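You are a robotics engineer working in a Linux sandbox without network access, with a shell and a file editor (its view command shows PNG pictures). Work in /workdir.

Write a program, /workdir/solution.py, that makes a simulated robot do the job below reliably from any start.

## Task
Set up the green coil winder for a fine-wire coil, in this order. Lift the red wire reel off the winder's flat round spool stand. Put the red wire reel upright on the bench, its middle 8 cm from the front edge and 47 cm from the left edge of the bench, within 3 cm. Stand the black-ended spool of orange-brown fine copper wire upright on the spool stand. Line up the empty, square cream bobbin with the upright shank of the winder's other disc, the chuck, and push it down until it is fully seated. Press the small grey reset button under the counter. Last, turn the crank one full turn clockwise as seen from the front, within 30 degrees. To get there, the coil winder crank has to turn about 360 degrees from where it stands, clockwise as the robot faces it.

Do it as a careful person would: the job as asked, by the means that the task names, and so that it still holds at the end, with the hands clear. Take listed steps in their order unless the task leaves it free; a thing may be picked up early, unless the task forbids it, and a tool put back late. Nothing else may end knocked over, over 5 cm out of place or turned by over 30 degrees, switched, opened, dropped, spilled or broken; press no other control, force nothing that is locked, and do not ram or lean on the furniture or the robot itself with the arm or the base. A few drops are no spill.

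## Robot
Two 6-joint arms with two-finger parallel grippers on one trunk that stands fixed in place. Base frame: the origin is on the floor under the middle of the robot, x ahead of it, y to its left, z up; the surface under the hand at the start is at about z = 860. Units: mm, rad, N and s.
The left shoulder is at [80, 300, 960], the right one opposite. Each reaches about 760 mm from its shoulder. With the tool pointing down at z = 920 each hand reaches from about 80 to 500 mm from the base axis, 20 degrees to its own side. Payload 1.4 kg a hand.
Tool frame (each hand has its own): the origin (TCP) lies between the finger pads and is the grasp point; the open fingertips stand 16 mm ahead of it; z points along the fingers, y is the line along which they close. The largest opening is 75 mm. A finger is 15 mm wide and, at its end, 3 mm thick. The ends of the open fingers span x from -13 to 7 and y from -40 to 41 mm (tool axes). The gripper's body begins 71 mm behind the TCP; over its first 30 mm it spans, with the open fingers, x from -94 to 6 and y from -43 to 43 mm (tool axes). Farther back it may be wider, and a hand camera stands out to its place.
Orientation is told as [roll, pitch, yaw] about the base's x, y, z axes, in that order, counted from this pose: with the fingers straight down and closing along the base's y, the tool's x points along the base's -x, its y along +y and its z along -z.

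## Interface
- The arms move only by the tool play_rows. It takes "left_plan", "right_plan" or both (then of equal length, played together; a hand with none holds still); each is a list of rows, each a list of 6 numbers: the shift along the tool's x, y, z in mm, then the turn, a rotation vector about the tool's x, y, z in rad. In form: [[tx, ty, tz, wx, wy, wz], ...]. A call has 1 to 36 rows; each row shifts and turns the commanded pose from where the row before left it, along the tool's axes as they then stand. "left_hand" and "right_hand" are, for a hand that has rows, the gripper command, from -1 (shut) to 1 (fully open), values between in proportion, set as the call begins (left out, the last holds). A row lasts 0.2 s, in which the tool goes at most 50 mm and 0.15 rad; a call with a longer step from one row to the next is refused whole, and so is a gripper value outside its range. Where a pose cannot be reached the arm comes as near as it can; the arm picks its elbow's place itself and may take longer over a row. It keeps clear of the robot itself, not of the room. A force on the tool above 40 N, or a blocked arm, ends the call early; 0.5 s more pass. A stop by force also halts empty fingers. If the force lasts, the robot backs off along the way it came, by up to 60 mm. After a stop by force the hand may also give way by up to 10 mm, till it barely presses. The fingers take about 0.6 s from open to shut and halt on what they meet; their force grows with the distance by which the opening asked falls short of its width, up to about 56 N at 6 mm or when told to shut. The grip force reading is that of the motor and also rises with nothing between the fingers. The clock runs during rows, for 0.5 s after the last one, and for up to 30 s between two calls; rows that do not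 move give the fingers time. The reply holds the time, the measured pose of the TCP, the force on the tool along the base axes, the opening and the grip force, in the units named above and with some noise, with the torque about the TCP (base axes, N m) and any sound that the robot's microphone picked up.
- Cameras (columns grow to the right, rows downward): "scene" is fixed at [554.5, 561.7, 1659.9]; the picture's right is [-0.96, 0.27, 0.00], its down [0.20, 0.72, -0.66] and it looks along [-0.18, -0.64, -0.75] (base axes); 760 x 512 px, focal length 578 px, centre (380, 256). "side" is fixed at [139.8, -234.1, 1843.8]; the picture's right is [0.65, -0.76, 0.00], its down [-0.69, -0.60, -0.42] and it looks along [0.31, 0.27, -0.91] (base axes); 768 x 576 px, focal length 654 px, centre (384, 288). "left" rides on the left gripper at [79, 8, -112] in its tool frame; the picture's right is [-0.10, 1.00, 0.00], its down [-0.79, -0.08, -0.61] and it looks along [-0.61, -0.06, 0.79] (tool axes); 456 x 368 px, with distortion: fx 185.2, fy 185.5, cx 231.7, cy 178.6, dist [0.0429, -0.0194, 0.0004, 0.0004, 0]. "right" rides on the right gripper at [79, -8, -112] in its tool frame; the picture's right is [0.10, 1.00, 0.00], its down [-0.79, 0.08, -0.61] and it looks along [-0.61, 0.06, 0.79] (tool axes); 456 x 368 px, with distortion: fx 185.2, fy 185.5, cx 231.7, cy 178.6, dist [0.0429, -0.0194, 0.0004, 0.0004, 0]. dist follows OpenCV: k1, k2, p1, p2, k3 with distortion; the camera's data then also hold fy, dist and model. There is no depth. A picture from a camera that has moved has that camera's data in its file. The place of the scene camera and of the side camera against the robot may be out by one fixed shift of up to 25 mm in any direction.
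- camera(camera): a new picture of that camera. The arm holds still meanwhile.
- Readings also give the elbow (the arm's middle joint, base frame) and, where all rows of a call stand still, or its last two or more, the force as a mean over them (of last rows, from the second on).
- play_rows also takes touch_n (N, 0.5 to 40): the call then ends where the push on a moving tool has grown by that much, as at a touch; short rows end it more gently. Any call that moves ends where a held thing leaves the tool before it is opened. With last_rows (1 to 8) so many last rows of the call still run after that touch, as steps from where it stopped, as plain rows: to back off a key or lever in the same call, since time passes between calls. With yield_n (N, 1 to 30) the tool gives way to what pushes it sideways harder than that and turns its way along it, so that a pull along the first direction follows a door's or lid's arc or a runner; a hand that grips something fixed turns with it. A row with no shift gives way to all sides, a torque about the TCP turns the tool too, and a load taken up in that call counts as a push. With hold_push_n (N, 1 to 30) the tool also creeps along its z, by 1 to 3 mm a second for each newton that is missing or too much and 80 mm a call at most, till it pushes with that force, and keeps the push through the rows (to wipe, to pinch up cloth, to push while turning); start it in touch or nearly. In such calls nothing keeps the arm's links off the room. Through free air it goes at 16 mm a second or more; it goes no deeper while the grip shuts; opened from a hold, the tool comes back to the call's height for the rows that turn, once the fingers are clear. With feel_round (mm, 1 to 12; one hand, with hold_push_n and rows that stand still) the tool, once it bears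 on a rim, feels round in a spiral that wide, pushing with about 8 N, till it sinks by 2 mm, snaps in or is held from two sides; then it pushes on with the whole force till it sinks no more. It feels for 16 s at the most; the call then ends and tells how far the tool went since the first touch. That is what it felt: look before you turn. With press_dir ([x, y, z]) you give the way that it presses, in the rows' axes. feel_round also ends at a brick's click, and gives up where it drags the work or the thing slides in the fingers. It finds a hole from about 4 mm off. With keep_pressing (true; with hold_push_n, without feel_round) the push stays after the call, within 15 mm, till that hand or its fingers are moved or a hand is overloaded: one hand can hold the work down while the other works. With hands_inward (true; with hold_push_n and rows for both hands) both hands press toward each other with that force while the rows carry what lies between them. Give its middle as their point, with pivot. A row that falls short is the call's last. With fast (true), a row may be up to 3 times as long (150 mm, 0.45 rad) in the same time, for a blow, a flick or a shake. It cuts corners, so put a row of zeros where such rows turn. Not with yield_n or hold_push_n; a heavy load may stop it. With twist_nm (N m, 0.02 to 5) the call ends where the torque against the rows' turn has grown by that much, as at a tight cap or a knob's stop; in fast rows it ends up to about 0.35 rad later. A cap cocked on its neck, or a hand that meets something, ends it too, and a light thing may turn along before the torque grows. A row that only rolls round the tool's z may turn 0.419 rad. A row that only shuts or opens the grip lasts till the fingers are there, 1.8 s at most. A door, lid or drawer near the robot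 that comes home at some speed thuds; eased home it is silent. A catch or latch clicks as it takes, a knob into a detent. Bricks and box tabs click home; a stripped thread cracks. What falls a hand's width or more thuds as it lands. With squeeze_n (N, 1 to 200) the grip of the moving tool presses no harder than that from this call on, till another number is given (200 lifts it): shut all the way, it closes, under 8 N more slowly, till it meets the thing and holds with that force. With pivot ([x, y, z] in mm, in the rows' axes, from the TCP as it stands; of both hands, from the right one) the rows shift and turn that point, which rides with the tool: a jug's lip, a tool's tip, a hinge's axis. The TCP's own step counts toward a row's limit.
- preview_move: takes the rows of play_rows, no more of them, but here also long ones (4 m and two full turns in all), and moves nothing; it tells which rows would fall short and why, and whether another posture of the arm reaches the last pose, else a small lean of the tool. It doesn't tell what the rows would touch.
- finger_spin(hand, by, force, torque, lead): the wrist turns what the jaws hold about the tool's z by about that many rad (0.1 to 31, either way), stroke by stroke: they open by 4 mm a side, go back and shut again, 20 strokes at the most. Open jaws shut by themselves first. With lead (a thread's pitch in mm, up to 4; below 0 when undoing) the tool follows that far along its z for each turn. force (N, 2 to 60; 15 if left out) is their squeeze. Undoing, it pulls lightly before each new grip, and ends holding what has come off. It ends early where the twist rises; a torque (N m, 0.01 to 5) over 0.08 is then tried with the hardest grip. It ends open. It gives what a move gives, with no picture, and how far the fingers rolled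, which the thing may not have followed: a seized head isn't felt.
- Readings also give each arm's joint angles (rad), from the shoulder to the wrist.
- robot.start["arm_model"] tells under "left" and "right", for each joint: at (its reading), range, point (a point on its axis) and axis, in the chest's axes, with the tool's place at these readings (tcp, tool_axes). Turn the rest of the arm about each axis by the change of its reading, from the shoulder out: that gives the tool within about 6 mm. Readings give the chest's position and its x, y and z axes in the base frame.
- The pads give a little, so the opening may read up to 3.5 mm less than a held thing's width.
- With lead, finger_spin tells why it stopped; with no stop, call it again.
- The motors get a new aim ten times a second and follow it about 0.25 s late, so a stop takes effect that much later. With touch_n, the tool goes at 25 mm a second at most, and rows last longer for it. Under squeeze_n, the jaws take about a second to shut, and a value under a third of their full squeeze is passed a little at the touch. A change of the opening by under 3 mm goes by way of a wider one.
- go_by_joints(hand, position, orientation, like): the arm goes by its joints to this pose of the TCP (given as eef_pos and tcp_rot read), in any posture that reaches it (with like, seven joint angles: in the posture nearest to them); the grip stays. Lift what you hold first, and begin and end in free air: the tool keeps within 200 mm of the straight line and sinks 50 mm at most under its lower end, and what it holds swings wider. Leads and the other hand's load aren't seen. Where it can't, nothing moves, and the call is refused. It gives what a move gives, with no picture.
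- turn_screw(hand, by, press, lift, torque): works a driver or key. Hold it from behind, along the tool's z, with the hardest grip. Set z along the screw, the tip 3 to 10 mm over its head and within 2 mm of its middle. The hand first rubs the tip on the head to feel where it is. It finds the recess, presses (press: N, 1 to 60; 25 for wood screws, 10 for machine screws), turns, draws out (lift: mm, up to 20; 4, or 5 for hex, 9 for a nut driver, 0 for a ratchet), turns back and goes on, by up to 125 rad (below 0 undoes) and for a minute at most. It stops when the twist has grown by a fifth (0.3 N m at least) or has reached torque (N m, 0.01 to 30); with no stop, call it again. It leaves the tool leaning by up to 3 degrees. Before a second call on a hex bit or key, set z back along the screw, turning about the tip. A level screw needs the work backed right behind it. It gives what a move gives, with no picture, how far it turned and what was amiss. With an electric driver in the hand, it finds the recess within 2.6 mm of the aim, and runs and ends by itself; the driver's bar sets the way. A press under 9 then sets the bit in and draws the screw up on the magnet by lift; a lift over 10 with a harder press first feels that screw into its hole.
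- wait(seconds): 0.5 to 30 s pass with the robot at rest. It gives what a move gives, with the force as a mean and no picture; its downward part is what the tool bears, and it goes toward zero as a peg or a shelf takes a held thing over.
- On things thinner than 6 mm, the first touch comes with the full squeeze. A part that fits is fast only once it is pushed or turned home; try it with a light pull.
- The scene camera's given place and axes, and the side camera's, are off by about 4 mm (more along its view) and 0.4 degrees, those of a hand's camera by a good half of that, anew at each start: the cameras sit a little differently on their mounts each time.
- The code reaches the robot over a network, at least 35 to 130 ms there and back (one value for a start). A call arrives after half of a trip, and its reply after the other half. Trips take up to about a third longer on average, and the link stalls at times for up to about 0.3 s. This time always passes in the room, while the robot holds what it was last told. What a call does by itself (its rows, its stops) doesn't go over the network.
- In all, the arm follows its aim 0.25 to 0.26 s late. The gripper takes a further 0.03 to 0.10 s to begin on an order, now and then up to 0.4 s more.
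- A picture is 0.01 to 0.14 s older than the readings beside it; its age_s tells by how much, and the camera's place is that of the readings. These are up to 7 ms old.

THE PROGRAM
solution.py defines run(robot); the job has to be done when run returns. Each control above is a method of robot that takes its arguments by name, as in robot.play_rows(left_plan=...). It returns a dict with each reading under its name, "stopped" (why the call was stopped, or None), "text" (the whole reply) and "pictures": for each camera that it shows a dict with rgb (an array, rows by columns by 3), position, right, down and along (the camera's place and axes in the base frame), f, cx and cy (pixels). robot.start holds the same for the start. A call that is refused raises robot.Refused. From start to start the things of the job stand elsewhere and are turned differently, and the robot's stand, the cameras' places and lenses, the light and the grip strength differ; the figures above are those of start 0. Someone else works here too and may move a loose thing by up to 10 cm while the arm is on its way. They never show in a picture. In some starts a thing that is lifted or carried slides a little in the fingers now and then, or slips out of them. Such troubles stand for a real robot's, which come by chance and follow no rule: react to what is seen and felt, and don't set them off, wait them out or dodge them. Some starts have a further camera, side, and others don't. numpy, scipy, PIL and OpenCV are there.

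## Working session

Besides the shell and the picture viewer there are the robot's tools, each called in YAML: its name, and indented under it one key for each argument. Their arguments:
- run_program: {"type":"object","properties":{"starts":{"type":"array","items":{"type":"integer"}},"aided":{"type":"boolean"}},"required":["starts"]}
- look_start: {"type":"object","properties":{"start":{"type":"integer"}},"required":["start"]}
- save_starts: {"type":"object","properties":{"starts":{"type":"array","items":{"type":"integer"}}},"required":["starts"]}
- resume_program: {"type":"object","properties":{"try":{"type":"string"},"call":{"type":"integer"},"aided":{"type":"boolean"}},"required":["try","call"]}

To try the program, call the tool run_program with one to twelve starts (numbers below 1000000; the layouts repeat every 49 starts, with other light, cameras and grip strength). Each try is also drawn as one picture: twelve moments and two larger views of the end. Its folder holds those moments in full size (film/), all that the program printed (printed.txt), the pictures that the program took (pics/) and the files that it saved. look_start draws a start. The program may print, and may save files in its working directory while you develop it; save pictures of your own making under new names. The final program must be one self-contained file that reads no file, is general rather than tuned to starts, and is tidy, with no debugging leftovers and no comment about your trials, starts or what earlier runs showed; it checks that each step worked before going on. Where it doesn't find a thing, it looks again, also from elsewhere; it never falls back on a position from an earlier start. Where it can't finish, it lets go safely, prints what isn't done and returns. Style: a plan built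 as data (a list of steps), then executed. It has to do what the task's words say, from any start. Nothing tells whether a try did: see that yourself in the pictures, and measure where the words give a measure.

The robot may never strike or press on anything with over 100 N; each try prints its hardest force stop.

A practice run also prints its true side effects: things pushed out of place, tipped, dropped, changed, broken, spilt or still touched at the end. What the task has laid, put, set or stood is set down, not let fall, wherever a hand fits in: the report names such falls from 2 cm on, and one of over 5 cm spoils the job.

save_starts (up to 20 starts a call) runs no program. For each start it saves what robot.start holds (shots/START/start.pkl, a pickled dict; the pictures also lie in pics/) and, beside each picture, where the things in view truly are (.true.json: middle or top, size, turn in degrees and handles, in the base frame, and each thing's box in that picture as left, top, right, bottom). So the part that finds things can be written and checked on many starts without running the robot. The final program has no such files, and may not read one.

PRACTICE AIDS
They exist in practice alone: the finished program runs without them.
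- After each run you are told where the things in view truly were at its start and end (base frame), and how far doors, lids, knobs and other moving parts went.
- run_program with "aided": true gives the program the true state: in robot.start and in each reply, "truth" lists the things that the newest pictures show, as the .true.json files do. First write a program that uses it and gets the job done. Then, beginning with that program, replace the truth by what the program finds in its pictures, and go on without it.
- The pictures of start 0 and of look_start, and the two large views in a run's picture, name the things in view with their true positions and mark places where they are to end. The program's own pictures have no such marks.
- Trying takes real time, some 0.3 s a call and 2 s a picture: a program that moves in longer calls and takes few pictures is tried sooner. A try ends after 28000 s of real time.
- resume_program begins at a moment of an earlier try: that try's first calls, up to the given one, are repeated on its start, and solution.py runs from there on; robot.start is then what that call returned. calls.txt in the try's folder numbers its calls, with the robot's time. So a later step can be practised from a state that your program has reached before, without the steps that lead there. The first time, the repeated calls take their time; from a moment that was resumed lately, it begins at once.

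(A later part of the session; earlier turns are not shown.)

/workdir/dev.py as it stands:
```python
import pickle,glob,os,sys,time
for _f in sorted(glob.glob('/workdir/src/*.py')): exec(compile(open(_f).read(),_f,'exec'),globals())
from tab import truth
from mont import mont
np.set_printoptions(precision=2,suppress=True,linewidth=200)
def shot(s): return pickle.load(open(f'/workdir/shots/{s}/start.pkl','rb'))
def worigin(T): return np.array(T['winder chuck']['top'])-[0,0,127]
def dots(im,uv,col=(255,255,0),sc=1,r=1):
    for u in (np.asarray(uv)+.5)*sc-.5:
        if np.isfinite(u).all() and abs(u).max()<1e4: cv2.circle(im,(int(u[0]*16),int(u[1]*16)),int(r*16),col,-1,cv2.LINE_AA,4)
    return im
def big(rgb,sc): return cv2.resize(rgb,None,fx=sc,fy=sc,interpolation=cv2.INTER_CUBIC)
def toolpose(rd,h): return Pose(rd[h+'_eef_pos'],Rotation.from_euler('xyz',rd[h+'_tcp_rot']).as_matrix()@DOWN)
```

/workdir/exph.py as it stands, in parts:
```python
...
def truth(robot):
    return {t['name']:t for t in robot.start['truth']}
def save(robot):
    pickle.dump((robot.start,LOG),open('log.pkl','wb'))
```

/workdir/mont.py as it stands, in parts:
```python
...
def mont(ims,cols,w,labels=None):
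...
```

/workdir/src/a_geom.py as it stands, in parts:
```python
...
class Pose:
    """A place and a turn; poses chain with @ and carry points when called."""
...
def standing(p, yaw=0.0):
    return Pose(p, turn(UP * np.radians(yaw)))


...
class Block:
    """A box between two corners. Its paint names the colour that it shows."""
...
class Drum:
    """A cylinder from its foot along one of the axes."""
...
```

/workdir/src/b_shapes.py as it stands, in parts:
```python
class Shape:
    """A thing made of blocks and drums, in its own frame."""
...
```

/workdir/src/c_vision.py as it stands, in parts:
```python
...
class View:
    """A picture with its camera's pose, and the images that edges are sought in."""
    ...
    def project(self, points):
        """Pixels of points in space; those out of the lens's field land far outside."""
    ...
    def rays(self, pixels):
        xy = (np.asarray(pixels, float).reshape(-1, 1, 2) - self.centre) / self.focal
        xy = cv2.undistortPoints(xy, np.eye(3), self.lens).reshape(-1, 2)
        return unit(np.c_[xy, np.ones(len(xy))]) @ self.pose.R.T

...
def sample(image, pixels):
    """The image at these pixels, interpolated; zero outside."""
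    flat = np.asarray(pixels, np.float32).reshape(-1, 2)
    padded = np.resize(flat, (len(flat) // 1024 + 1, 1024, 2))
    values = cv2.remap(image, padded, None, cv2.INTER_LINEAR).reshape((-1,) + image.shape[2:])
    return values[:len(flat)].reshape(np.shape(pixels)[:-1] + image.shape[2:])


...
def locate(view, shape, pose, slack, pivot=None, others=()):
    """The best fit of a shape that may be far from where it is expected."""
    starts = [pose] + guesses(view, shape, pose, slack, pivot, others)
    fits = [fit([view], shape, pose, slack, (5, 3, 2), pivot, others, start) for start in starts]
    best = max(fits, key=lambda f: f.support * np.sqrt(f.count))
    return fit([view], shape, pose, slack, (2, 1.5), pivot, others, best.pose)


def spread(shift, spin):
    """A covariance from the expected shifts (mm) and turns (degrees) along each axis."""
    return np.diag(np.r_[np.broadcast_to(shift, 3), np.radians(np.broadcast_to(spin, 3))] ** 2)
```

```bash
cd /workdir; cat src/c_vision.py; cat kin.py exph.py e2.py; cat tab.py mont.py
```

```text
# ---------------------------------------------------------------- pictures

class View:
    """A picture with its camera's pose, and the images that edges are sought in."""

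    def __init__(self, picture):
        self.rgb = np.asarray(picture["rgb"], np.float32)
        axes = np.array([picture["right"], picture["down"], picture["along"]], float).T
        self.pose = Pose(picture["position"], nearest_rotation(axes))
        self.focal = np.array([picture["f"], picture.get("fy", picture["f"])])
        self.centre = np.array([picture["cx"], picture["cy"]]) - 0.5
        self.lens = np.array(picture.get("dist", np.zeros(5)), float)
        self.free = np.ones(self.rgb.shape[:2], np.float32)
        soft = cv2.GaussianBlur(self.rgb, (0, 0), 0.7)
        light = cv2.GaussianBlur(self.rgb.mean(2), (0, 0), 3.0) + 15
        hue = soft @ np.array([-0.62, 1.0, -0.38], np.float32)
        self.soft, self.hue = soft, hue / (soft.mean(2) + 15)
        self.hue_slope = np.dstack(slopes(cv2.GaussianBlur(hue, (0, 0), 0.8))) / light[..., None]
        gx, gy = slopes(soft)
        self.tensor = np.dstack([(gx * gx - gy * gy).mean(2), 2 * (gx * gy).mean(2)]) / light[..., None] ** 2

    def project(self, points):
        """Pixels of points in space; those out of the lens's field land far outside."""
        c = self.pose.inv(points)
        xy = c[..., :2] / np.maximum(c[..., 2:], 1e-3)
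        x, y = xy[..., 0], xy[..., 1]
        r2 = np.minimum(x * x + y * y, 3.0)
        k1, k2, p1, p2 = self.lens[:4]
        skew = np.stack([2 * p1 * x * y + p2 * (r2 + 2 * x * x), p1 * (r2 + 2 * y * y) + 2 * p2 * x * y], -1)
        return np.clip((xy * (1 + k1 * r2 + k2 * r2 * r2)[..., None] + skew) * self.focal + self.centre, -9e3, 9e3)

    def rays(self, pixels):
        xy = (np.asarray(pixels, float).reshape(-1, 1, 2) - self.centre) / self.focal
        xy = cv2.undistortPoints(xy, np.eye(3), self.lens).reshape(-1, 2)
        return unit(np.c_[xy, np.ones(len(xy))]) @ self.pose.R.T

    def on_level(self, pixels, level):
        rays = self.rays(pixels)
        return self.pose.p + rays * ((level - self.pose.p[2]) / rays[:, 2:])

    def hide_gripper(self, tool, width):
        """Mark the pixels that the camera's own gripper covers."""
        body = [(x, y, z) for x in (7, -94) for y in (-64, 64) for z in (-66, -118)]
        for corners in (finger(width, -1), finger(width, 1), body):
            pixels = self.project(tool(corners))
            if corners is body:
                pixels = np.r_[pixels, pixels + [0, 400]]
            cv2.fillConvexPoly(self.free, cv2.convexHull(np.round(pixels).astype(np.int32)), 0)
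        self.free = cv2.erode(self.free, np.ones((7, 7)))

    def edge_strength(self, pixels, normals, hue):
        """How clear the expected edge is at each pixel; about 1 for a good one."""
        nx, ny = normals[..., 0], normals[..., 1]
        tensor, slope = sample(self.tensor, pixels), sample(self.hue_slope, pixels)
        plain = np.sqrt(np.maximum(tensor[..., 0] * (nx * nx - ny * ny) + tensor[..., 1] * 2 * nx * ny, 0)) / 0.08
        across, along = slope[..., 0] * nx + slope[..., 1] * ny, slope[..., 0] * ny - slope[..., 1] * nx
        coloured = np.maximum(hue * across - 0.7 * np.abs(along), 0) / 0.03
        return plain * np.where(hue == 0, 1, np.minimum(2 * coloured, 1))


def slopes(image):
    return cv2.Scharr(image, -1, 1, 0) / 32, cv2.Scharr(image, -1, 0, 1) / 32


def sample(image, pixels):
    """The image at these pixels, interpolated; zero outside."""
    flat = np.asarray(pixels, np.float32).reshape(-1, 2)
    padded = np.resize(flat, (len(flat) // 1024 + 1, 1024, 2))
    values = cv2.remap(image, padded, None, cv2.INTER_LINEAR).reshape((-1,) + image.shape[2:])
    return values[:len(flat)].reshape(np.shape(pixels)[:-1] + image.shape[2:])


def visible_edges(view, shape, pose, others=()):
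    """Edge points of a shape that the view should show: points, tangents, hue steps."""
    points, tangents, hue = shape.outline(pose.inv(view.pose.p), 1 / view.focal[0])
    points, tangents = pose(points), tangents @ pose.R.T
    seen = sample(view.free, view.project(points)) > 0.99
    sight = points - view.pose.p
    for other, place in others:
        seen &= other.hit(place.inv(view.pose.p), unit(sight) @ place.R)[0] > np.linalg.norm(sight, axis=1) - 1
    return points[seen], tangents[seen], hue[seen]


def pixels_and_normals(view, points, tangents):
    pixels = view.project(points)
    along = unit(view.project(points + 0.5 * tangents) - pixels)
    return pixels, np.stack([-along[..., 1], along[..., 0]], -1)


@dataclass
class Fit:
    pose: Pose
    support: float = 0.0
    count: int = 0
    information: np.ndarray = field(default_factory=lambda: np.zeros((6, 6)))


def fit(views, shape, pose, slack, reaches, pivot=None, others=(), start=None):
    """Move a shape till its edges lie on those in the views.

    slack is the covariance of the shift (mm) and turn (rad, about the pivot) that is to be
    expected; reaches are the search ranges in pixels, from coarse to fine.
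    """
    pivot = pose.p if pivot is None else pivot
    stiffness, result = np.linalg.inv(slack), Fit(pose)
    move = Pose(pivot).gap((start or pose) @ pose.inv @ Pose(pivot))

    def placed():
        return Pose(pivot).moved(move[:3], move[3:]) @ Pose(-pivot) @ pose

    for reach in reaches:
        now, rows, gaps, weights = placed(), [], [], []
        offsets = np.arange(-reach - 0.5, reach + 0.6, 0.5)
        for view in views:
            points, tangents, hue = visible_edges(view, shape, now, others)
            if reach > 3:
                keep = (hue != 0) | (not shape.hues.any())
                points, tangents, hue = points[keep], tangents[keep], hue[keep]
            pixels, normals = pixels_and_normals(view, points, tangents)
            line = pixels[:, None] + offsets[:, None] * normals[:, None]
            strength = view.edge_strength(line, normals[:, None], hue[:, None]) * (sample(view.free, line) > 0.99)
            low, mid, high = strength[:, :-2], strength[:, 1:-1], strength[:, 2:]
            clear = np.tanh(mid) * ((mid >= low) & (mid > high) & (mid > 0.3))
            best = np.argmax(clear * np.exp(-(offsets[1:-1] / reach) ** 2), axis=1)
            low, mid, high, clear = (x[np.arange(len(best)), best] for x in (low, mid, high, clear))
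            gaps.append(offsets[best + 1] + 0.25 * np.clip((high - low) / np.maximum(2 * mid - low - high, 1e-6), -1, 1))
            weights.append(clear)
            pull = np.stack([((view.project(points + d) - pixels) * normals).sum(1) for d in np.eye(3)], 1)
            rows.append(np.c_[pull, np.cross(points - pivot - move[:3], pull)])
        rows, gaps, weights = np.concatenate(rows), np.concatenate(gaps), np.concatenate(weights)
        if len(rows) < 8:
            return Fit(pose)
        step = np.zeros(6)
        for scale in np.geomspace(reach, max(reach / 4, 0.6), 5):
            weight = weights / (1 + ((gaps - rows @ step) / scale) ** 2) ** 2 / max(reach / 2, 1) ** 2
            information = (rows.T * weight) @ rows
            step = np.linalg.solve(information + stiffness, rows.T @ (weight * gaps) - stiffness @ move)
        move += step
        matched = weights * (np.abs(gaps - rows @ step) < 1.0)
        result = Fit(placed(), matched.mean(), int((matched > 0).sum()), information)
    return result


def guesses(view, shape, pose, slack, pivot=None, others=(), count=4):
    """Poses within the slack at which the shape's outline roughly lies on edges."""
    pivot = pose.p if pivot is None else pivot
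    points, tangents, hue = visible_edges(view, shape, pose, others)
    keep = np.flatnonzero((hue != 0) | (not shape.hues.any()))
    if len(keep) < 8:
        return [pose]
    keep = keep[::len(keep) // 150 + 1]
    points, hue, (_, normals) = points[keep], hue[keep], pixels_and_normals(view, points[keep], tangents[keep])
    if shape.hues.any():
        marked = np.clip(view.hue * shape.hues.sum().clip(-1, 1) / 0.15, 0, 1)
        edges, wanted = np.dstack(slopes(marked)), normals * (hue * shape.hues.sum().clip(-1, 1))[:, None]
    else:
        edges = view.tensor / (np.linalg.norm(view.tensor, axis=2, keepdims=True) + 0.004)
        wanted = np.c_[normals[:, 0] ** 2 - normals[:, 1] ** 2, 2 * normals[:, 0] * normals[:, 1]]
    edges = edges * view.free[..., None]
    dice, root = np.random.default_rng(0), np.linalg.cholesky(slack)
    draws = dice.normal(size=(1500, 6)) * 1.2
    for blur, jitter in ((6, 0.35), (4, 0.2), (2.5, 0.1), (1.5, 0.0)):
        moves = draws @ root.T
        moved = (points - pivot) @ Rotation.from_rotvec(moves[:, 3:]).as_matrix().transpose(0, 2, 1)
        met = sample(cv2.GaussianBlur(edges, (0, 0), blur), view.project(moved + pivot + moves[:, None, :3]))
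        score = (met * wanted).sum(2).mean(1)
        order = np.argsort(0.004 * score.max() * (draws ** 2).sum(1) - score)
        draws = (draws[order[:50]] + jitter * dice.normal(size=(20, 50, 6))).reshape(-1, 6)
    return [Pose(pivot).moved(m[:3], m[3:]) @ Pose(-pivot) @ pose for m in moves[order[:5 * count:5]]]


def locate(view, shape, pose, slack, pivot=None, others=()):
    """The best fit of a shape that may be far from where it is expected."""
    starts = [pose] + guesses(view, shape, pose, slack, pivot, others)
    fits = [fit([view], shape, pose, slack, (5, 3, 2), pivot, others, start) for start in starts]
    best = max(fits, key=lambda f: f.support * np.sqrt(f.count))
    return fit([view], shape, pose, slack, (2, 1.5), pivot, others, best.pose)


def spread(shift, spin):
    """A covariance from the expected shifts (mm) and turns (degrees) along each axis."""
    return np.diag(np.r_[np.broadcast_to(shift, 3), np.radians(np.broadcast_to(spin, 3))] ** 2)
import numpy as np
from scipy.spatial.transform import Rotation as Rot
DOWN=np.diag([-1.,1.,-1.])
def unit(v): v=np.asarray(v,float); return v/np.linalg.norm(v)
def rotv(v): return Rot.from_rotvec(v).as_matrix()
def logr(R): return Rot.from_matrix(R).as_rotvec()
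def rpy2R(r): return Rot.from_euler('xyz',r).as_matrix()@DOWN
def R2rpy(R): return Rot.from_matrix(R@DOWN).as_euler('xyz')
def aim(az,tilt): return rotv([0,0,np.radians(az)])@rotv([0,-np.radians(tilt),0])@DOWN
class Chain:
    def __init__(s,start,hand):
        m=start['arm_model'][hand]; k=[0,1,3,4,5,6]
        c=np.array(start['chest position']); 
        s.q0=np.array(m['at'])[k]; s.lim=np.array(m['range'])[k]
        s.pt=np.array(m['point'])[k]+c; s.ax=np.array([unit(a) for a in np.array(m['axis'])[k]])
        s.tcp=np.array(m['tcp'])+c; u,_,v=np.linalg.svd(np.array(m['tool_axes']).T); s.R0=u@v
    def fk(s,q,full=False):
        R=np.eye(3); t=np.zeros(3); P=[];A=[]
        for i in range(6):
            p=R@s.pt[i]+t; a=R@s.ax[i]; P.append(p);A.append(a)
            Q=rotv(a*(q[i]-s.q0[i])); R=Q@R; t=Q@(t-p)+p
        if full: return R@s.tcp+t,R@s.R0,np.array(P),np.array(A)
        return R@s.tcp+t,R@s.R0
    def ik(s,p,R,q=None,n=60):
        q=s.q0.copy() if q is None else np.array(q,float)
        for _ in range(n):
            p1,R1,P,A=s.fk(q,True)
            e=np.r_[p-p1,200*logr(R@R1.T)]
            if np.linalg.norm(e)<0.05: break
            J=np.vstack([np.cross(A,p1-P).T,200*A.T])
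            d=np.linalg.solve(J.T@J+100*np.eye(6),J.T@e); d*=min(1,0.4/np.abs(d).max())
            q=np.clip(q+d,s.lim[:,0],s.lim[:,1]); q[2]=max(q[2],0.3)
        return q,np.linalg.norm(e)
import pickle,os
np.set_printoptions(precision=2,suppress=True,linewidth=200)
LOG=[]
class H:
    def __init__(s,robot,hand):
        s.r=robot;s.h=hand;s.last=robot.start; s.p,s.R=s.read()
    def read(s): return np.array(s.last[s.h+'_eef_pos']),rpy2R(s.last[s.h+'_tcp_rot'])
    def rows(s,path,step=30,astep=0.12):
        rows=[];p,R=s.p,s.R
        for p1,R1 in path:
            p1=np.array(p1,float);w=logr(R.T@R1);d=p1-p
            n=max(1,int(np.ceil(max(np.linalg.norm(d)/step,np.linalg.norm(w)/astep))))
            for i in range(n):
                rows.append([float(x) for x in np.r_[R.T@d/n,w/n]]);R=R@rotv(w/n)
            p=p1
        return rows,p,R
    def play(s,rows,**kw):
        s.last=s.r.play_rows(**{s.h+'_plan':rows},**kw)
        return s.last
    def show(s,tag=''):
        p,R=s.read();l=s.last
        print(tag,s.h,'t',l['time_s'],'cmd',s.p,'err',p-s.p,'rot',np.degrees(logr(R@s.R.T)),'F',l[s.h+'_ft_force'],'M',l[s.h+'_moment'],'w',l[s.h+'_width'],l[s.h+'_grip_force'],'stop',l['stopped'])
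    def go(s,p,R=None,step=30,tag='',**kw):
        rows,s.p,s.R=s.rows([(p,s.R if R is None else R)],step)
        for i in range(0,len(rows),36): s.play(rows[i:i+36],**kw)
        s.show(tag)
    def grip(s,v,n=1,**kw):
        s.play([[0]*6]*n,**{s.h+'_hand':v},**kw); s.show('grip')
    def pic(s,cam=None,tag=''):
        r=s.r.camera(camera=cam or s.h); LOG.append((tag,s.h,r)); return r
def truth(robot):
    return {t['name']:t for t in robot.start['truth']}
def save(robot):
    pickle.dump((robot.start,LOG),open('log.pkl','wb'))
def run(robot):
    T=truth(robot); O=np.array(T['winder chuck']['top'])-[0,0,127]
    rng=np.random.default_rng(int(O[1])+1000)
    L=H(robot,'left');R=H(robot,'right')
    for A in (L,R):
        A.go(A.p+[0,0,100]); A.go([330,A.p[1],1080],aim(0,35))
    for A in (L,R):
        C=Chain(robot.start,A.h); home=(A.p.copy(),A.R.copy()); n=0; sg=1 if A is L else -1
        while n<26:
            p=O+[rng.uniform(-240,-60),-60+sg*rng.uniform(-120,260),rng.uniform(190,260)]
            t=O+[0,-60,80]-p
            az=np.degrees(np.arctan2(t[1],t[0]+130))+rng.uniform(-15,15); tilt=rng.uniform(15,55)
            Rm=aim(az,tilt)@rotv([0,0,rng.uniform(-.25,.25)])
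            q,e=C.ik(p,Rm)
            if e>1 or q[2]<0.6 or (np.minimum(q-C.lim[:,0],C.lim[:,1]-q)<0.1).any(): continue
            kw={A.h+'_hand':[-1,-.5,0,.35,.7,1][n]} if n<6 else {}
            A.go(p,Rm,**kw); A.play([[0]*6]*2); rd=A.last; A.pic(tag=rd); n+=1
        A.go(*home)
    save(robot)
import json,pickle,glob,os,sys
import numpy as np
def truth(s):
    T={}
    for f in glob.glob(f'shots/{s}/pics/*.true.json'):
        for t in json.load(open(f))['things']:
            T.setdefault(t['name'],t)
    return T
if __name__=='__main__':
  for s in sorted(int(x) for x in os.listdir('shots')):
    T=truth(s); st=pickle.load(open(f'shots/{s}/start.pkl','rb'))
    g=lambda n,k:(T[n].get(k) if n in T else None)
    print(s,list(st['pictures']),'reel',g('insulated wire reel','centre'),g('insulated wire reel','size'),'spool',g('fine copper wire spool','centre'),g('fine copper wire spool','size'),'bob',g('coil bobbin','centre'),g('coil bobbin','yaw'),g('coil bobbin','size'))
    print('    stand',g('winder spool stand','top'),g('winder spool stand','size'),'chuck',g('winder chuck','top'),g('winder chuck','yaw'),'btn',g('coil winder reset button','handles'),g('coil winder reset button','axis'),'crank',g('coil winder crank','pivot'),g('coil winder crank','handles'),g('coil winder crank','now'),'spin',g('coil winder spindle','now'))
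    print('    L',st['left_eef_pos'],'R',st['right_eef_pos'],'chest',st['chest position'],'drawer',g('winding bench left drawer','handles'),g('winding bench left drawer','axis'), 'scene',st['pictures']['scene']['position'], 'side',st['pictures'].get('side',{}).get('position'))
    print('    others',[(n,t.get('centre')) for n,t in T.items() if n not in('insulated wire reel','fine copper wire spool','coil bobbin','winder spool stand','winder chuck','coil winder reset button','coil winder crank','coil winder spindle','winding bench left drawer')])
import sys,pickle,numpy as np
from PIL import Image,ImageDraw
def mont(ims,cols,w,labels=None):
    ims=[Image.fromarray(i) if isinstance(i,np.ndarray) else i for i in ims]
    h=max(int(i.height*w/i.width) for i in ims)
    rows=(len(ims)+cols-1)//cols
    M=Image.new('RGB',(cols*w,rows*h))
    for k,i in enumerate(ims):
        j=i.resize((w,int(i.height*w/i.width)),Image.LANCZOS)
        if labels: ImageDraw.Draw(j).text((3,3),str(labels[k]),fill=(255,255,0))
        M.paste(j,((k%cols)*w,(k//cols)*h))
    return M
if __name__=='__main__':
    cam=sys.argv[1]; ss=[int(a) for a in sys.argv[3:]]
    mont([pickle.load(open(f'shots/{s}/start.pkl','rb'))['pictures'][cam]['rgb'] for s in ss],3,660,ss).save(sys.argv[2])
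```

View /workdir/start0/pics/000_scene.png

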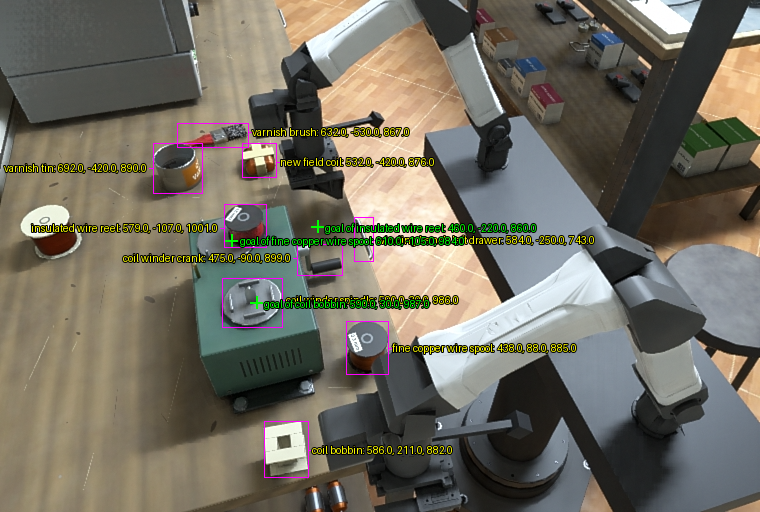

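```bash
cd /workdir; cat t3.py; python - <<'E'
from dev import *
st=shot(0)
print(st.keys())
import json
print(json.dumps(st['arm_model']))
T=truth(0)
for k,v in T.items(): print(k,v)
E
```

```text
from dev import *
from kin import Chain
F=pickle.load(open('fits.pkl','rb'))
def analyse(s,h,use,verbose=False):
    st=shot(s);C=Chain(st,h);rows=[];ys=[];Ws=[];qp=None;extra=[]
    for k in range(52):
        d=F[s,k]
        if d['h']!=h: continue
        q=np.array(d['rd'][h+'_joint angles'])[[0,1,3,4,5,6]]
        T=Pose(*d['T']);tr=Pose(*d['true']);p,R,P,A=C.fk(q,True)
        J=np.vstack([np.cross(A,p-P).T,A.T])
        coms=[(P[1]+P[2])/2,(P[2]+P[3])/2,(P[3]+P[4])/2,P[5],T([-44,0,-90])];ms=[1.3,1.0,.4,.35,.65]
        tau=np.array([sum(np.cross(c-P[i],[0,0,-9.8*m/1000])@A[i] for j,(c,m) in enumerate(zip(coms,ms)) if j+1>=i) for i in range(6)])
        dq=np.zeros(6) if qp is None else np.clip((q-qp)/0.03,-1,1); qp=q
        M=np.block([[T.R,np.zeros((3,3))],[np.zeros((3,3)),T.R]])
        parts=dict(off=J*.05,mount=M*[2,2,2,.005,.005,.005],tool=M*[5,5,5,.05,.05,.05],sag=J*tau*.01,back=J*dq*.01,gain=J*(q-C.q0)*.03,sgn=J*np.tanh(tau/.05)*.01,base=np.eye(6)[:,:3]*5,
             sin=np.hstack([J*np.sin(q)*.02,J*np.cos(q)*.02]))
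        rows.append(np.hstack([parts[u] for u in use])); ys.append(T.gap(tr))
        cov=np.linalg.inv(d['info'])*6+spread(.3,.05); Ws.append(np.linalg.inv(cov)); extra.append((q,tau,dq,J))
    H=sum(r.T@W@r for r,W in zip(rows,Ws));b=sum(r.T@W@y for r,W,y in zip(rows,Ws,ys))
    x=np.linalg.solve(H+np.eye(len(H)),b); res=np.array([y-r@x for r,y in zip(rows,ys)]); res[:,3:]*=57.3
    return x,res,extra,ys
if __name__=='__main__':
  for use in (['tool'],['off','mount'],['off','mount','sag'],['off','mount','back'],['off','mount','gain'],['off','mount','sgn'],['off','mount','sag','back'],['off','mount','sag','back','gain'],['off','tool','base','sag','back','gain','sin']):
    print(use,np.sqrt(np.mean([analyse(s,h,use)[1]**2 for s in (0,1,5,19) for h in('left','right')],(0,1))))
  for s in (0,1,5,19):
    for h in('left','right'):
        x,res,_,ys=analyse(s,h,['off','mount','sag','back']);print(s,h,'off',np.degrees(x[:6]*.05),'mnt',x[6:9]*2,'sag',np.degrees(x[12:18]*.01),'back',np.degrees(x[18:]*.01),res.std(0))
dict_keys(['stopped', 'text', 'time_s', 'left_eef_pos', 'left_tcp_rot', 'left_ft_force', 'left_moment', 'left_width', 'left_grip_force', 'left_joint angles', 'left_elbow', 'right_eef_pos', 'right_tcp_rot', 'right_ft_force', 'right_moment', 'right_width', 'right_grip_force', 'right_joint angles', 'right_elbow', 'chest position', 'chest axes', 'pictures', 'arm_model'])
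{"left": {"at": [-0.00454, 0.46496, 0.0, 1.62333, 1.0465, 1.5797, -0.00506], "range": [[-2.58309, 3.01942], [-1.53589, 2.05949], [0.0, 0.0], [0.03491, 3.05433], [-1.53589, 1.53589], [0.03491, 3.10669], [-2.05949, 2.05949]], "point": [[60.0, 300.0, -40.9], [80.0, 300.1, 0.0], [80.0, 300.1, 0.0], [198.4, 300.6, 236.0], [441.0, 301.7, 166.9], [481.0, 301.9, 93.2], [441.7, 302.1, 57.6]], "axis": [[0.0, 0.0, -1.0], [-0.0046, 1.0, 0.0], [0.0, 0.0, 0.0], [-0.0046, 1.0, 0.0], [-0.0046, 1.0, 0.0], [1.0, 0.0046, 0.0069], [-0.0068, -0.0089, 0.9999]], "slides": [false, false, false, false, false, false, false], "tcp": [398.6, 303.2, -73.7], "tool_axes": [[-1.0, 0.0004, -0.0068], [0.0003, 1.0, 0.0089], [0.0068, 0.0089, -0.9999]]}, "right": {"at": [-0.00384, 0.46548, 0.0, 1.62892, 1.04283, 1.57813, -0.00419], "range": [[-2.58309, 3.01942], [-1.53589, 2.05949], [0.0, 0.0], [0.03491, 3.05433], [-1.53589, 1.53589], [0.03491, 3.10669], [-2.05949, 2.05949]], "point": [[60.0, -300.0, -40.9], [80.0, -300.1, 0.0], [80.0, -300.1, 0.0], [198.5, -300.5, 235.9], [440.7, -301.4, 165.4], [480.5, -301.6, 91.5], [441.2, -301.7, 56.1]], "axis": [[0.0, 0.0, 1.0], [0.0038, 1.0, 0.0], [0.0, 0.0, 0.0], [0.0038, 1.0, 0.0], [0.0038, 1.0, 0.0], [-1.0, 0.0038, -0.0044], [0.0044, -0.0074, -1.0]], "slides": [false, false, false, false, false, false, false], "tcp": [397.7, -302.7, -75.1], "tool_axes": [[-1.0, -0.0003, -0.0044], [-0.0003, 1.0, -0.0074], [0.0044, -0.0074, -1.0]]}}
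insulated wire reel {'name': 'insulated wire reel', 'centre': [579.0, -107.0, 1001.0], 'size': [60.0, 60.0, 35.0], 'yaw': 52.0, 'tilt': 0, 'foot_top_z': [984.0, 1019.0], 'box': [492, 237, 538, 284]}
fine copper wire spool {'name': 'fine copper wire spool', 'centre': [438.0, 88.0, 885.0], 'size': [64.0, 64.0, 50.0], 'yaw': 95.0, 'tilt': 0, 'foot_top_z': [860.0, 910.0], 'box': [330, 258, 371, 306]}
winder spool stand {'name': 'winder spool stand', 'top': [610.0, -105.0, 984.0], 'size': [84.0, 84.0], 'yaw': -90.0}
coil bobbin {'name': 'coil bobbin', 'centre': [586.0, 211.0, 882.0], 'size': [50.0, 50.0, 45.0], 'yaw': -95.0, 'tilt': 0, 'foot_top_z': [860.0, 905.0], 'box': [334, 158, 376, 206]}
winder chuck {'name': 'winder chuck', 'top': [590.0, 30.0, 987.0], 'size': [54.0, 54.0], 'yaw': -90.0}
coil winder reset button {'name': 'coil winder reset button', 'centre': [507.0, 35.0, 898.0], 'handles': [[504.0, 35.0, 898.0]], 'moves': 'slides', 'axis': [1.0, 0.0, 0.0], 'now': -0.0, 'shut_open': [0.0, 3.0], 'box': [399, 264, 409, 274]}
coil winder crank {'name': 'coil winder crank', 'centre': [475.0, -90.0, 899.0], 'handles': [[460.0, -90.0, 885.0]], 'moves': 'turns', 'axis': [1.0, 0.0, 0.0], 'pivot': [510.0, -90.0, 935.0], 'now': -0.0, 'shut_open': [0.0, 360.0], 'box': [432, 302, 474, 356]}
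new field coil {'name': 'new field coil', 'centre': [532.0, -420.0, 876.0], 'size': [74.0, 64.0, 33.0], 'yaw': -90.0, 'tilt': 0, 'foot_top_z': [860.0, 893.0], 'box': [625, 420, 685, 477]}
winding bench left drawer {'name': 'winding bench left drawer', 'centre': [584.0, -250.0, 743.0], 'handles': [[354.0, -250.0, 760.0]], 'moves': 'slides', 'axis': [-1.0, 0.0, 0.0], 'now': 0.0, 'shut_open': [0.0, 386.0], 'box': [387, 369, 611, 557]}
varnish tin {'name': 'varnish tin', 'centre': [692.0, -420.0, 890.0], 'size': [80.0, 80.0, 60.0], 'yaw': -90.0, 'tilt': 0, 'foot_top_z': [860.0, 920.0], 'box': [679, 333, 752, 396]}
varnish brush {'name': 'varnish brush', 'centre': [632.0, -530.0, 867.0], 'size': [176.0, 41.0, 13.0], 'yaw': -170.0, 'tilt': 0, 'foot_top_z': [860.0, 873.0], 'handles': [[683.0, -521.0, 866.0]], 'box': [720, 393, 768, 508]}
coil winder spindle {'name': 'coil winder spindle', 'centre': [590.0, 30.0, 986.0], 'moves': 'turns', 'axis': [0.0, 0.0, 1.0], 'pivot': [590.0, 30.0, 860.0], 'now': 0.0, 'shut_open': [0.0, 360.0], 'box': [416, 184, 471, 233]}
```

```bash
cd /workdir; cat t6.py | head -60; python - <<'E'
from dev import *
ims=[];lab=[]
for s in range(0,49,3):
    st=shot(s);T=truth(s);O=worigin(T)
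    for c in ('scene',):
        v=View(st['pictures'][c]); u=v.project(O+[-40,-20,40]); d=np.linalg.norm(v.pose.p-O); r=330*v.focal[0]/d
        M=np.array([[1,0,-u[0]+r],[0,1,-u[1]+r*.8]])*200/r
        ims.append(cv2.warpAffine(st['pictures'][c]['rgb'],M,(400,320),flags=cv2.INTER_CUBIC));lab.append(s)
mont(ims[:16],4,400,lab).save('v/a.png')
E
```

```text
from dev import *
V=[]
for s in (0,1,5,19):
    st,LOG=pickle.load(open(f'runs/005_start{s}/log.pkl','rb'))
    for k in (10,15,20,36,40,45):
        rd,h,r=LOG[k];v=View(r['pictures'][h]);v.pose=toolpose(rd,h).inv@v.pose;V.append([v,Pose(),h,1])
for s in range(49):
    for h in('left','right'):
        v=View(shot(s)['pictures'][h]);v.pose=toolpose(shot(s),h).inv@v.pose;V.append([v,Pose(),h,0])
def mk(p):
    ch=[(6.5,p[0],-50),(6.5,p[1],-35),(6.5,p[2],-20),(6.5,p[3],-8),(6.5,p[4],p[5]),(p[6],0,15),(p[7],0,0),(p[8],0,-14),(p[9],0,-26)]
    return Wire(*[[(x,s*(37.5+y),z) for x,y,z in ch] for s in(-1,1)])
p=np.array([21,16,10,6,1.5,15.5,-6,-14,-24,-36.])
SL=spread(2.5,.2)
for it in range(4):
    W=mk(p);sup=[]
    for e in V:
        f=locate(e[0],W,Pose(),SL,e[0].pose.p) if it in(0,2) else fit([e[0]],W,Pose(),SL,(2,1.5),e[0].pose.p,(),e[1]);e[1]=f.pose;sup.append(f.support)
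    sup=np.array(sup);good=sup>np.percentile(sup,25)
    sh=np.array([e[1].p for e in V]);m=sh[24:][good[24:]].mean(0);print(it,sup[:24].mean(),sup[24:].mean(),'mean',m,'sd',sh[good].std(0))
    for e in V: e[1]=e[1].moved(-m*[1,0,1]*.8) if it<3 else e[1]
    def score(p):
        W=mk(p);t=0
        for e,g in list(zip(V,good))[:70]:
            if g: px,n=pixels_and_normals(e[0],e[1](W.points),W.tangents@e[1].R.T);t+=np.sqrt(e[0].edge_strength(px,n,np.zeros(len(px)))).mean()
        return t
    for rep in range(2):
      for i in range(len(p)):
        c=p[i]+np.linspace(-3,3,13)/(1+rep*3)*(2 if i>5 else 1);p[i]=c[np.argmax([score(np.r_[p[:i],x,p[i+1:]]) for x in c])]
    print(p)
for e in V[:24]: print(e[2],e[1].p,end=';')
W=mk(p);ims=[]
for e in V[:24:3]:
    v=e[0];B=big(v.rgb.astype(np.uint8),2);dots(B,v.project(e[1](W.points)),(255,0,0),2,.8);u=(v.project([0,0,0])*2).astype(int);ims.append(B[u[1]-60:u[1]+150,u[0]-240:u[0]+240][::-1,::-1].copy())
mont(ims,4,480).save('v/m1.png')
```

View /workdir/v/a.png

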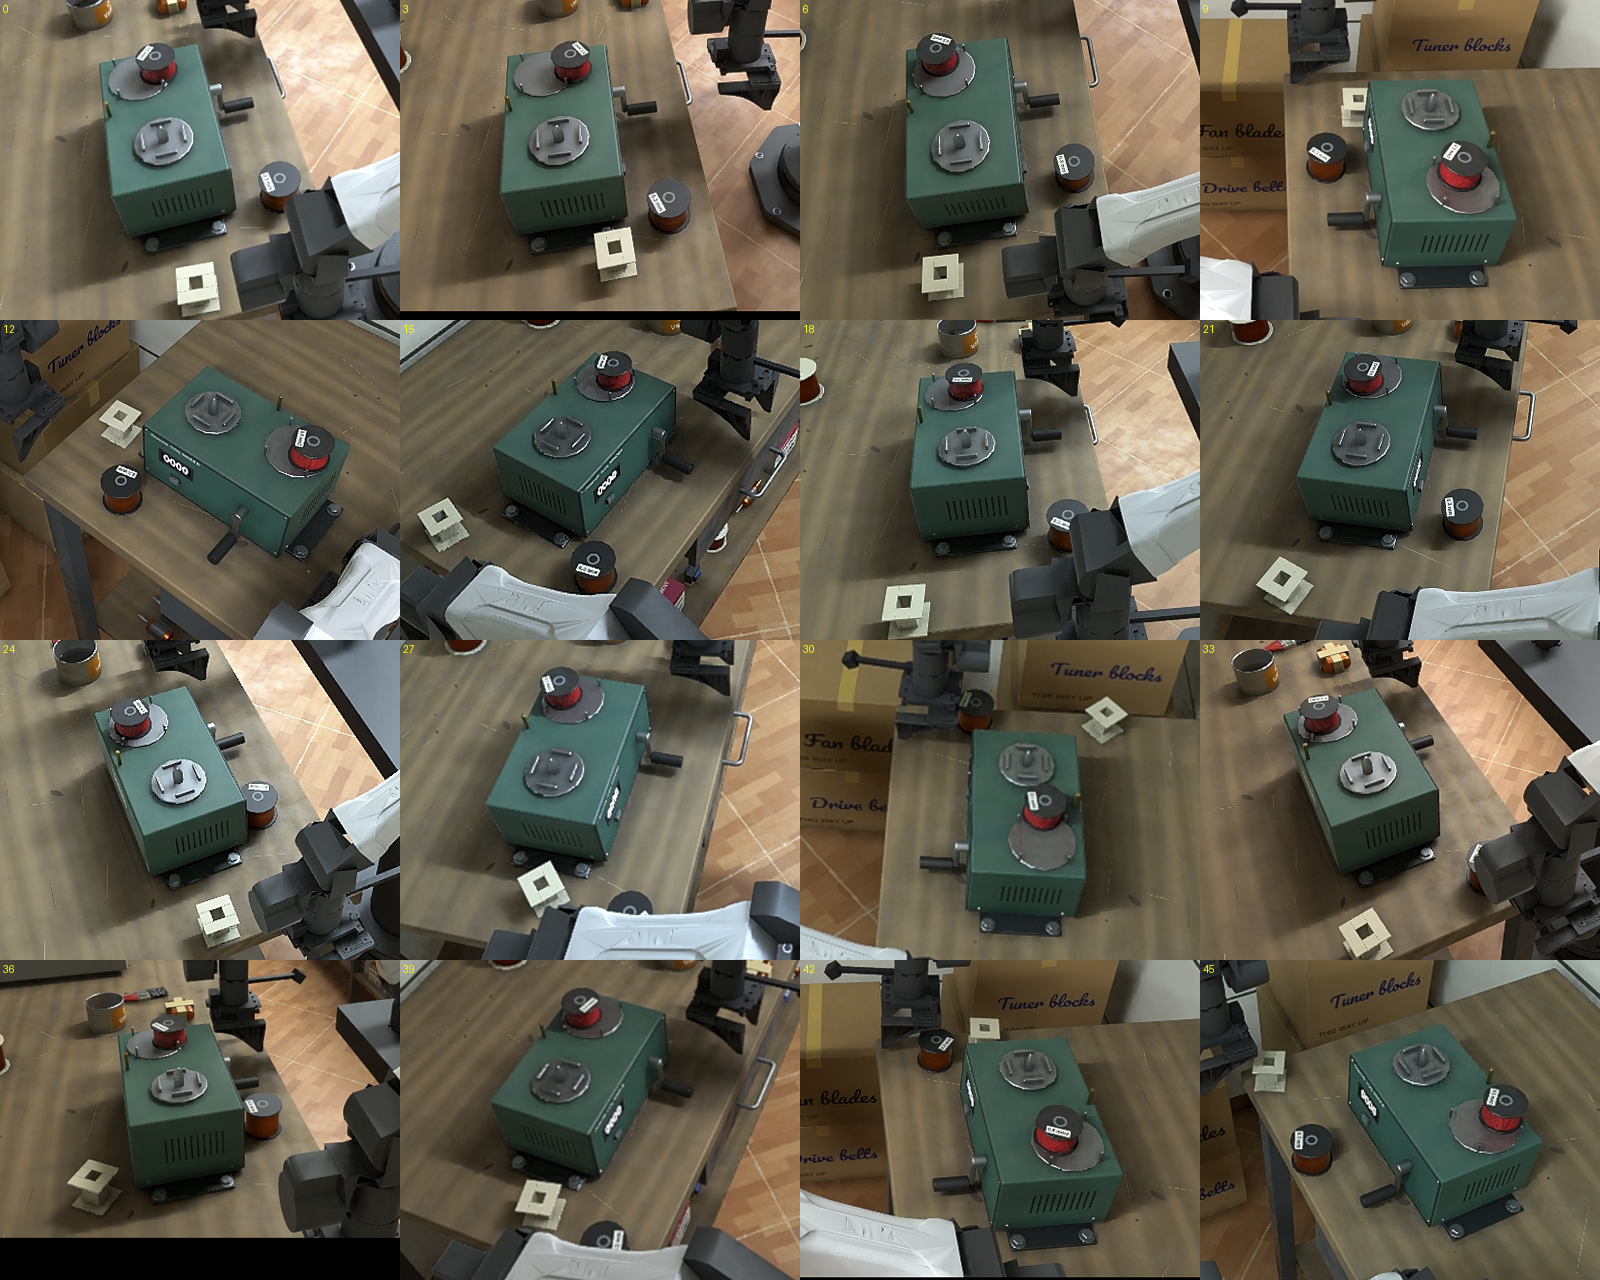

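```bash
cd /workdir; cat > t8.py <<'E'
from dev import *
REEL=Shape(Drum((0,0,32.5),29.7,2.5,'black'),Drum((0,0,2.5),25,30,'red'),Drum((0,0,0),29.7,2.5,'black'))
SPOOL=Shape(Drum((0,0,47.5),31.8,2.5,'black'),Drum((0,0,2.5),26.8,45,'orange'),Drum((0,0,0),31.8,2.5,'black'))
BOB=Shape(Block((-25,-25,43),(25,25,45),'cream'),Block((-12.5,-12.5,2),(12.5,12.5,43),'cream'),Block((-25,-25,0),(25,25,2),'cream'))
N={'insulated wire reel':REEL,'fine copper wire spool':SPOOL,'coil bobbin':BOB}
acc={}
def add(k,px):
    if len(px)>12: acc.setdefault(k,[]).append(np.median(px,0))
def do(v,T,O,kind):
    for n,S in N.items():
        if n not in T: continue
        t=T[n];P=standing(np.array(t['centre'])*[1,1,0]+[0,0,t['foot_top_z'][0]],t['yaw'])
        u=v.project(P([0,0,20]))
        if not(10<u[0]<v.rgb.shape[1]-10 and 10<u[1]<v.rgb.shape[0]-10): continue
        f=fit([v],S,P,spread(1,.5),(2,1.5))
        if f.support<.35: continue
        g=np.stack(np.meshgrid(np.arange(-45,45),np.arange(-45,45)),-1).reshape(-1,2)+u
        _,part=S.hit(P.inv(v.pose.p),v.rays(g)@P.R);c=sample(v.rgb,g)
        for k in(0,1): add((kind,n[:6],k),c[part==k])
    add((kind,'bench',0),sample(v.rgb,v.project(O+np.c_[np.random.uniform(-200,-100,50),np.random.uniform(-300,200,50),np.zeros(50)])))
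    add((kind,'green',0),sample(v.rgb,v.project(O+np.c_[np.random.uniform(-75,-50,50),np.random.uniform(-100,60,50),np.zeros(50)+120])))
for s in range(49):
    st=shot(s);T=truth(s);O=worigin(T)
    for c in('scene','side'):
        if c in st['pictures']:
            v=View(st['pictures'][c]);f=locate(v,WINDER,Pose(O),spread(15,.4),v.pose.p);v.pose=Pose(O)@f.pose.inv@v.pose;do(v,T,O,'fix')
F=pickle.load(open('fits.pkl','rb'))
for s in(0,1,5,19):
    st,LOG=pickle.load(open(f'runs/005_start{s}/log.pkl','rb'));T=truth(s);O=worigin(T)
    for k in range(6,52,2):
        rd,h,r=LOG[k];v=View(r['pictures'][h]);v.pose=Pose(*F[s,k]['true'])@Pose(*F[s,k]['T']).inv@v.pose;do(v,T,O,'hand')
for k,a in sorted(acc.items()):
    a=np.array(a)+4;L=a.max(1);x=np.log(a[:,0]/a[:,1]);y=np.log(a[:,1]/a[:,2]);q=[3,15,50,85,97]
    print(k,len(a),'max',np.percentile(L,q).round(),'r/g',np.percentile(x,q),'g/b',np.percentile(y,q))
E
python t8.py
```

```text
('fix', 'bench', 0) 98 max [ 65.  89. 117. 143. 162.] r/g [-0.12 -0.03  0.06  0.12  0.17] g/b [0.03 0.08 0.18 0.24 0.28]
('fix', 'coil b', 0) 87 max [107. 154. 203. 235. 258.] r/g [-0.07 -0.04 -0.    0.03  0.06] g/b [0.02 0.07 0.12 0.15 0.2 ]
('fix', 'coil b', 1) 78 max [ 51.  83. 102. 142. 169.] r/g [-0.29 -0.05  0.01  0.05  0.09] g/b [0.09 0.13 0.18 0.26 0.31]
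('fix', 'fine c', 0) 92 max [ 37.  43.  60. 122. 157.] r/g [-0.11 -0.08 -0.04  0.    0.06] g/b [-0.06 -0.04  0.01  0.06  0.1 ]
('fix', 'fine c', 1) 92 max [44. 54. 64. 77. 87.] r/g [-0.03  0.38  0.65  0.74  0.79] g/b [0.06 0.34 0.95 1.18 1.27]
('fix', 'green', 0) 98 max [ 83.  94. 112. 153. 174.] r/g [-0.38 -0.35 -0.29 -0.21 -0.13] g/b [0.   0.04 0.1  0.14 0.17]
('fix', 'insula', 0) 96 max [ 54.  57.  70. 107. 178.] r/g [-0.09 -0.06 -0.02  0.02  0.07] g/b [-0.04 -0.03  0.02  0.05  0.08]
('fix', 'insula', 1) 94 max [ 60.  65.  83. 134. 157.] r/g [0.36 0.77 0.9  1.14 1.2 ] g/b [-0.04 -0.02  0.03  0.09  0.13]
('hand', 'bench', 0) 92 max [  4.   4.  92. 127. 145.] r/g [0.   0.   0.11 0.18 0.44] g/b [0.   0.   0.21 0.3  0.73]
('hand', 'coil b', 0) 55 max [138. 169. 191. 216. 255.] r/g [-0.03  0.01  0.03  0.05  0.06] g/b [0.1  0.12 0.16 0.18 0.22]
('hand', 'coil b', 1) 55 max [ 90. 104. 133. 152. 193.] r/g [-0.17 -0.    0.04  0.06  0.08] g/b [0.11 0.15 0.18 0.24 0.27]
('hand', 'fine c', 0) 60 max [47. 52. 61. 68. 82.] r/g [-0.08 -0.03  0.02  0.06  0.09] g/b [-0.04  0.02  0.06  0.09  0.13]
('hand', 'fine c', 1) 60 max [ 53.  77.  83.  96. 110.] r/g [0.48 0.7  0.76 0.8  0.82] g/b [0.66 1.05 1.17 1.25 1.36]
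('hand', 'green', 0) 92 max [ 65.  81. 107. 126. 147.] r/g [-0.34 -0.29 -0.25 -0.21 -0.14] g/b [0.08 0.1  0.14 0.17 0.19]
('hand', 'insula', 0) 86 max [ 63.  68.  84. 109. 137.] r/g [-0.03  0.    0.03  0.06  0.22] g/b [-0.    0.02  0.07  0.1   0.12]
('hand', 'insula', 1) 86 max [ 67.  81. 114. 137. 153.] r/g [0.53 0.72 0.89 1.03 1.13] g/b [-0.03 -0.01  0.03  0.06  0.1 ]
```

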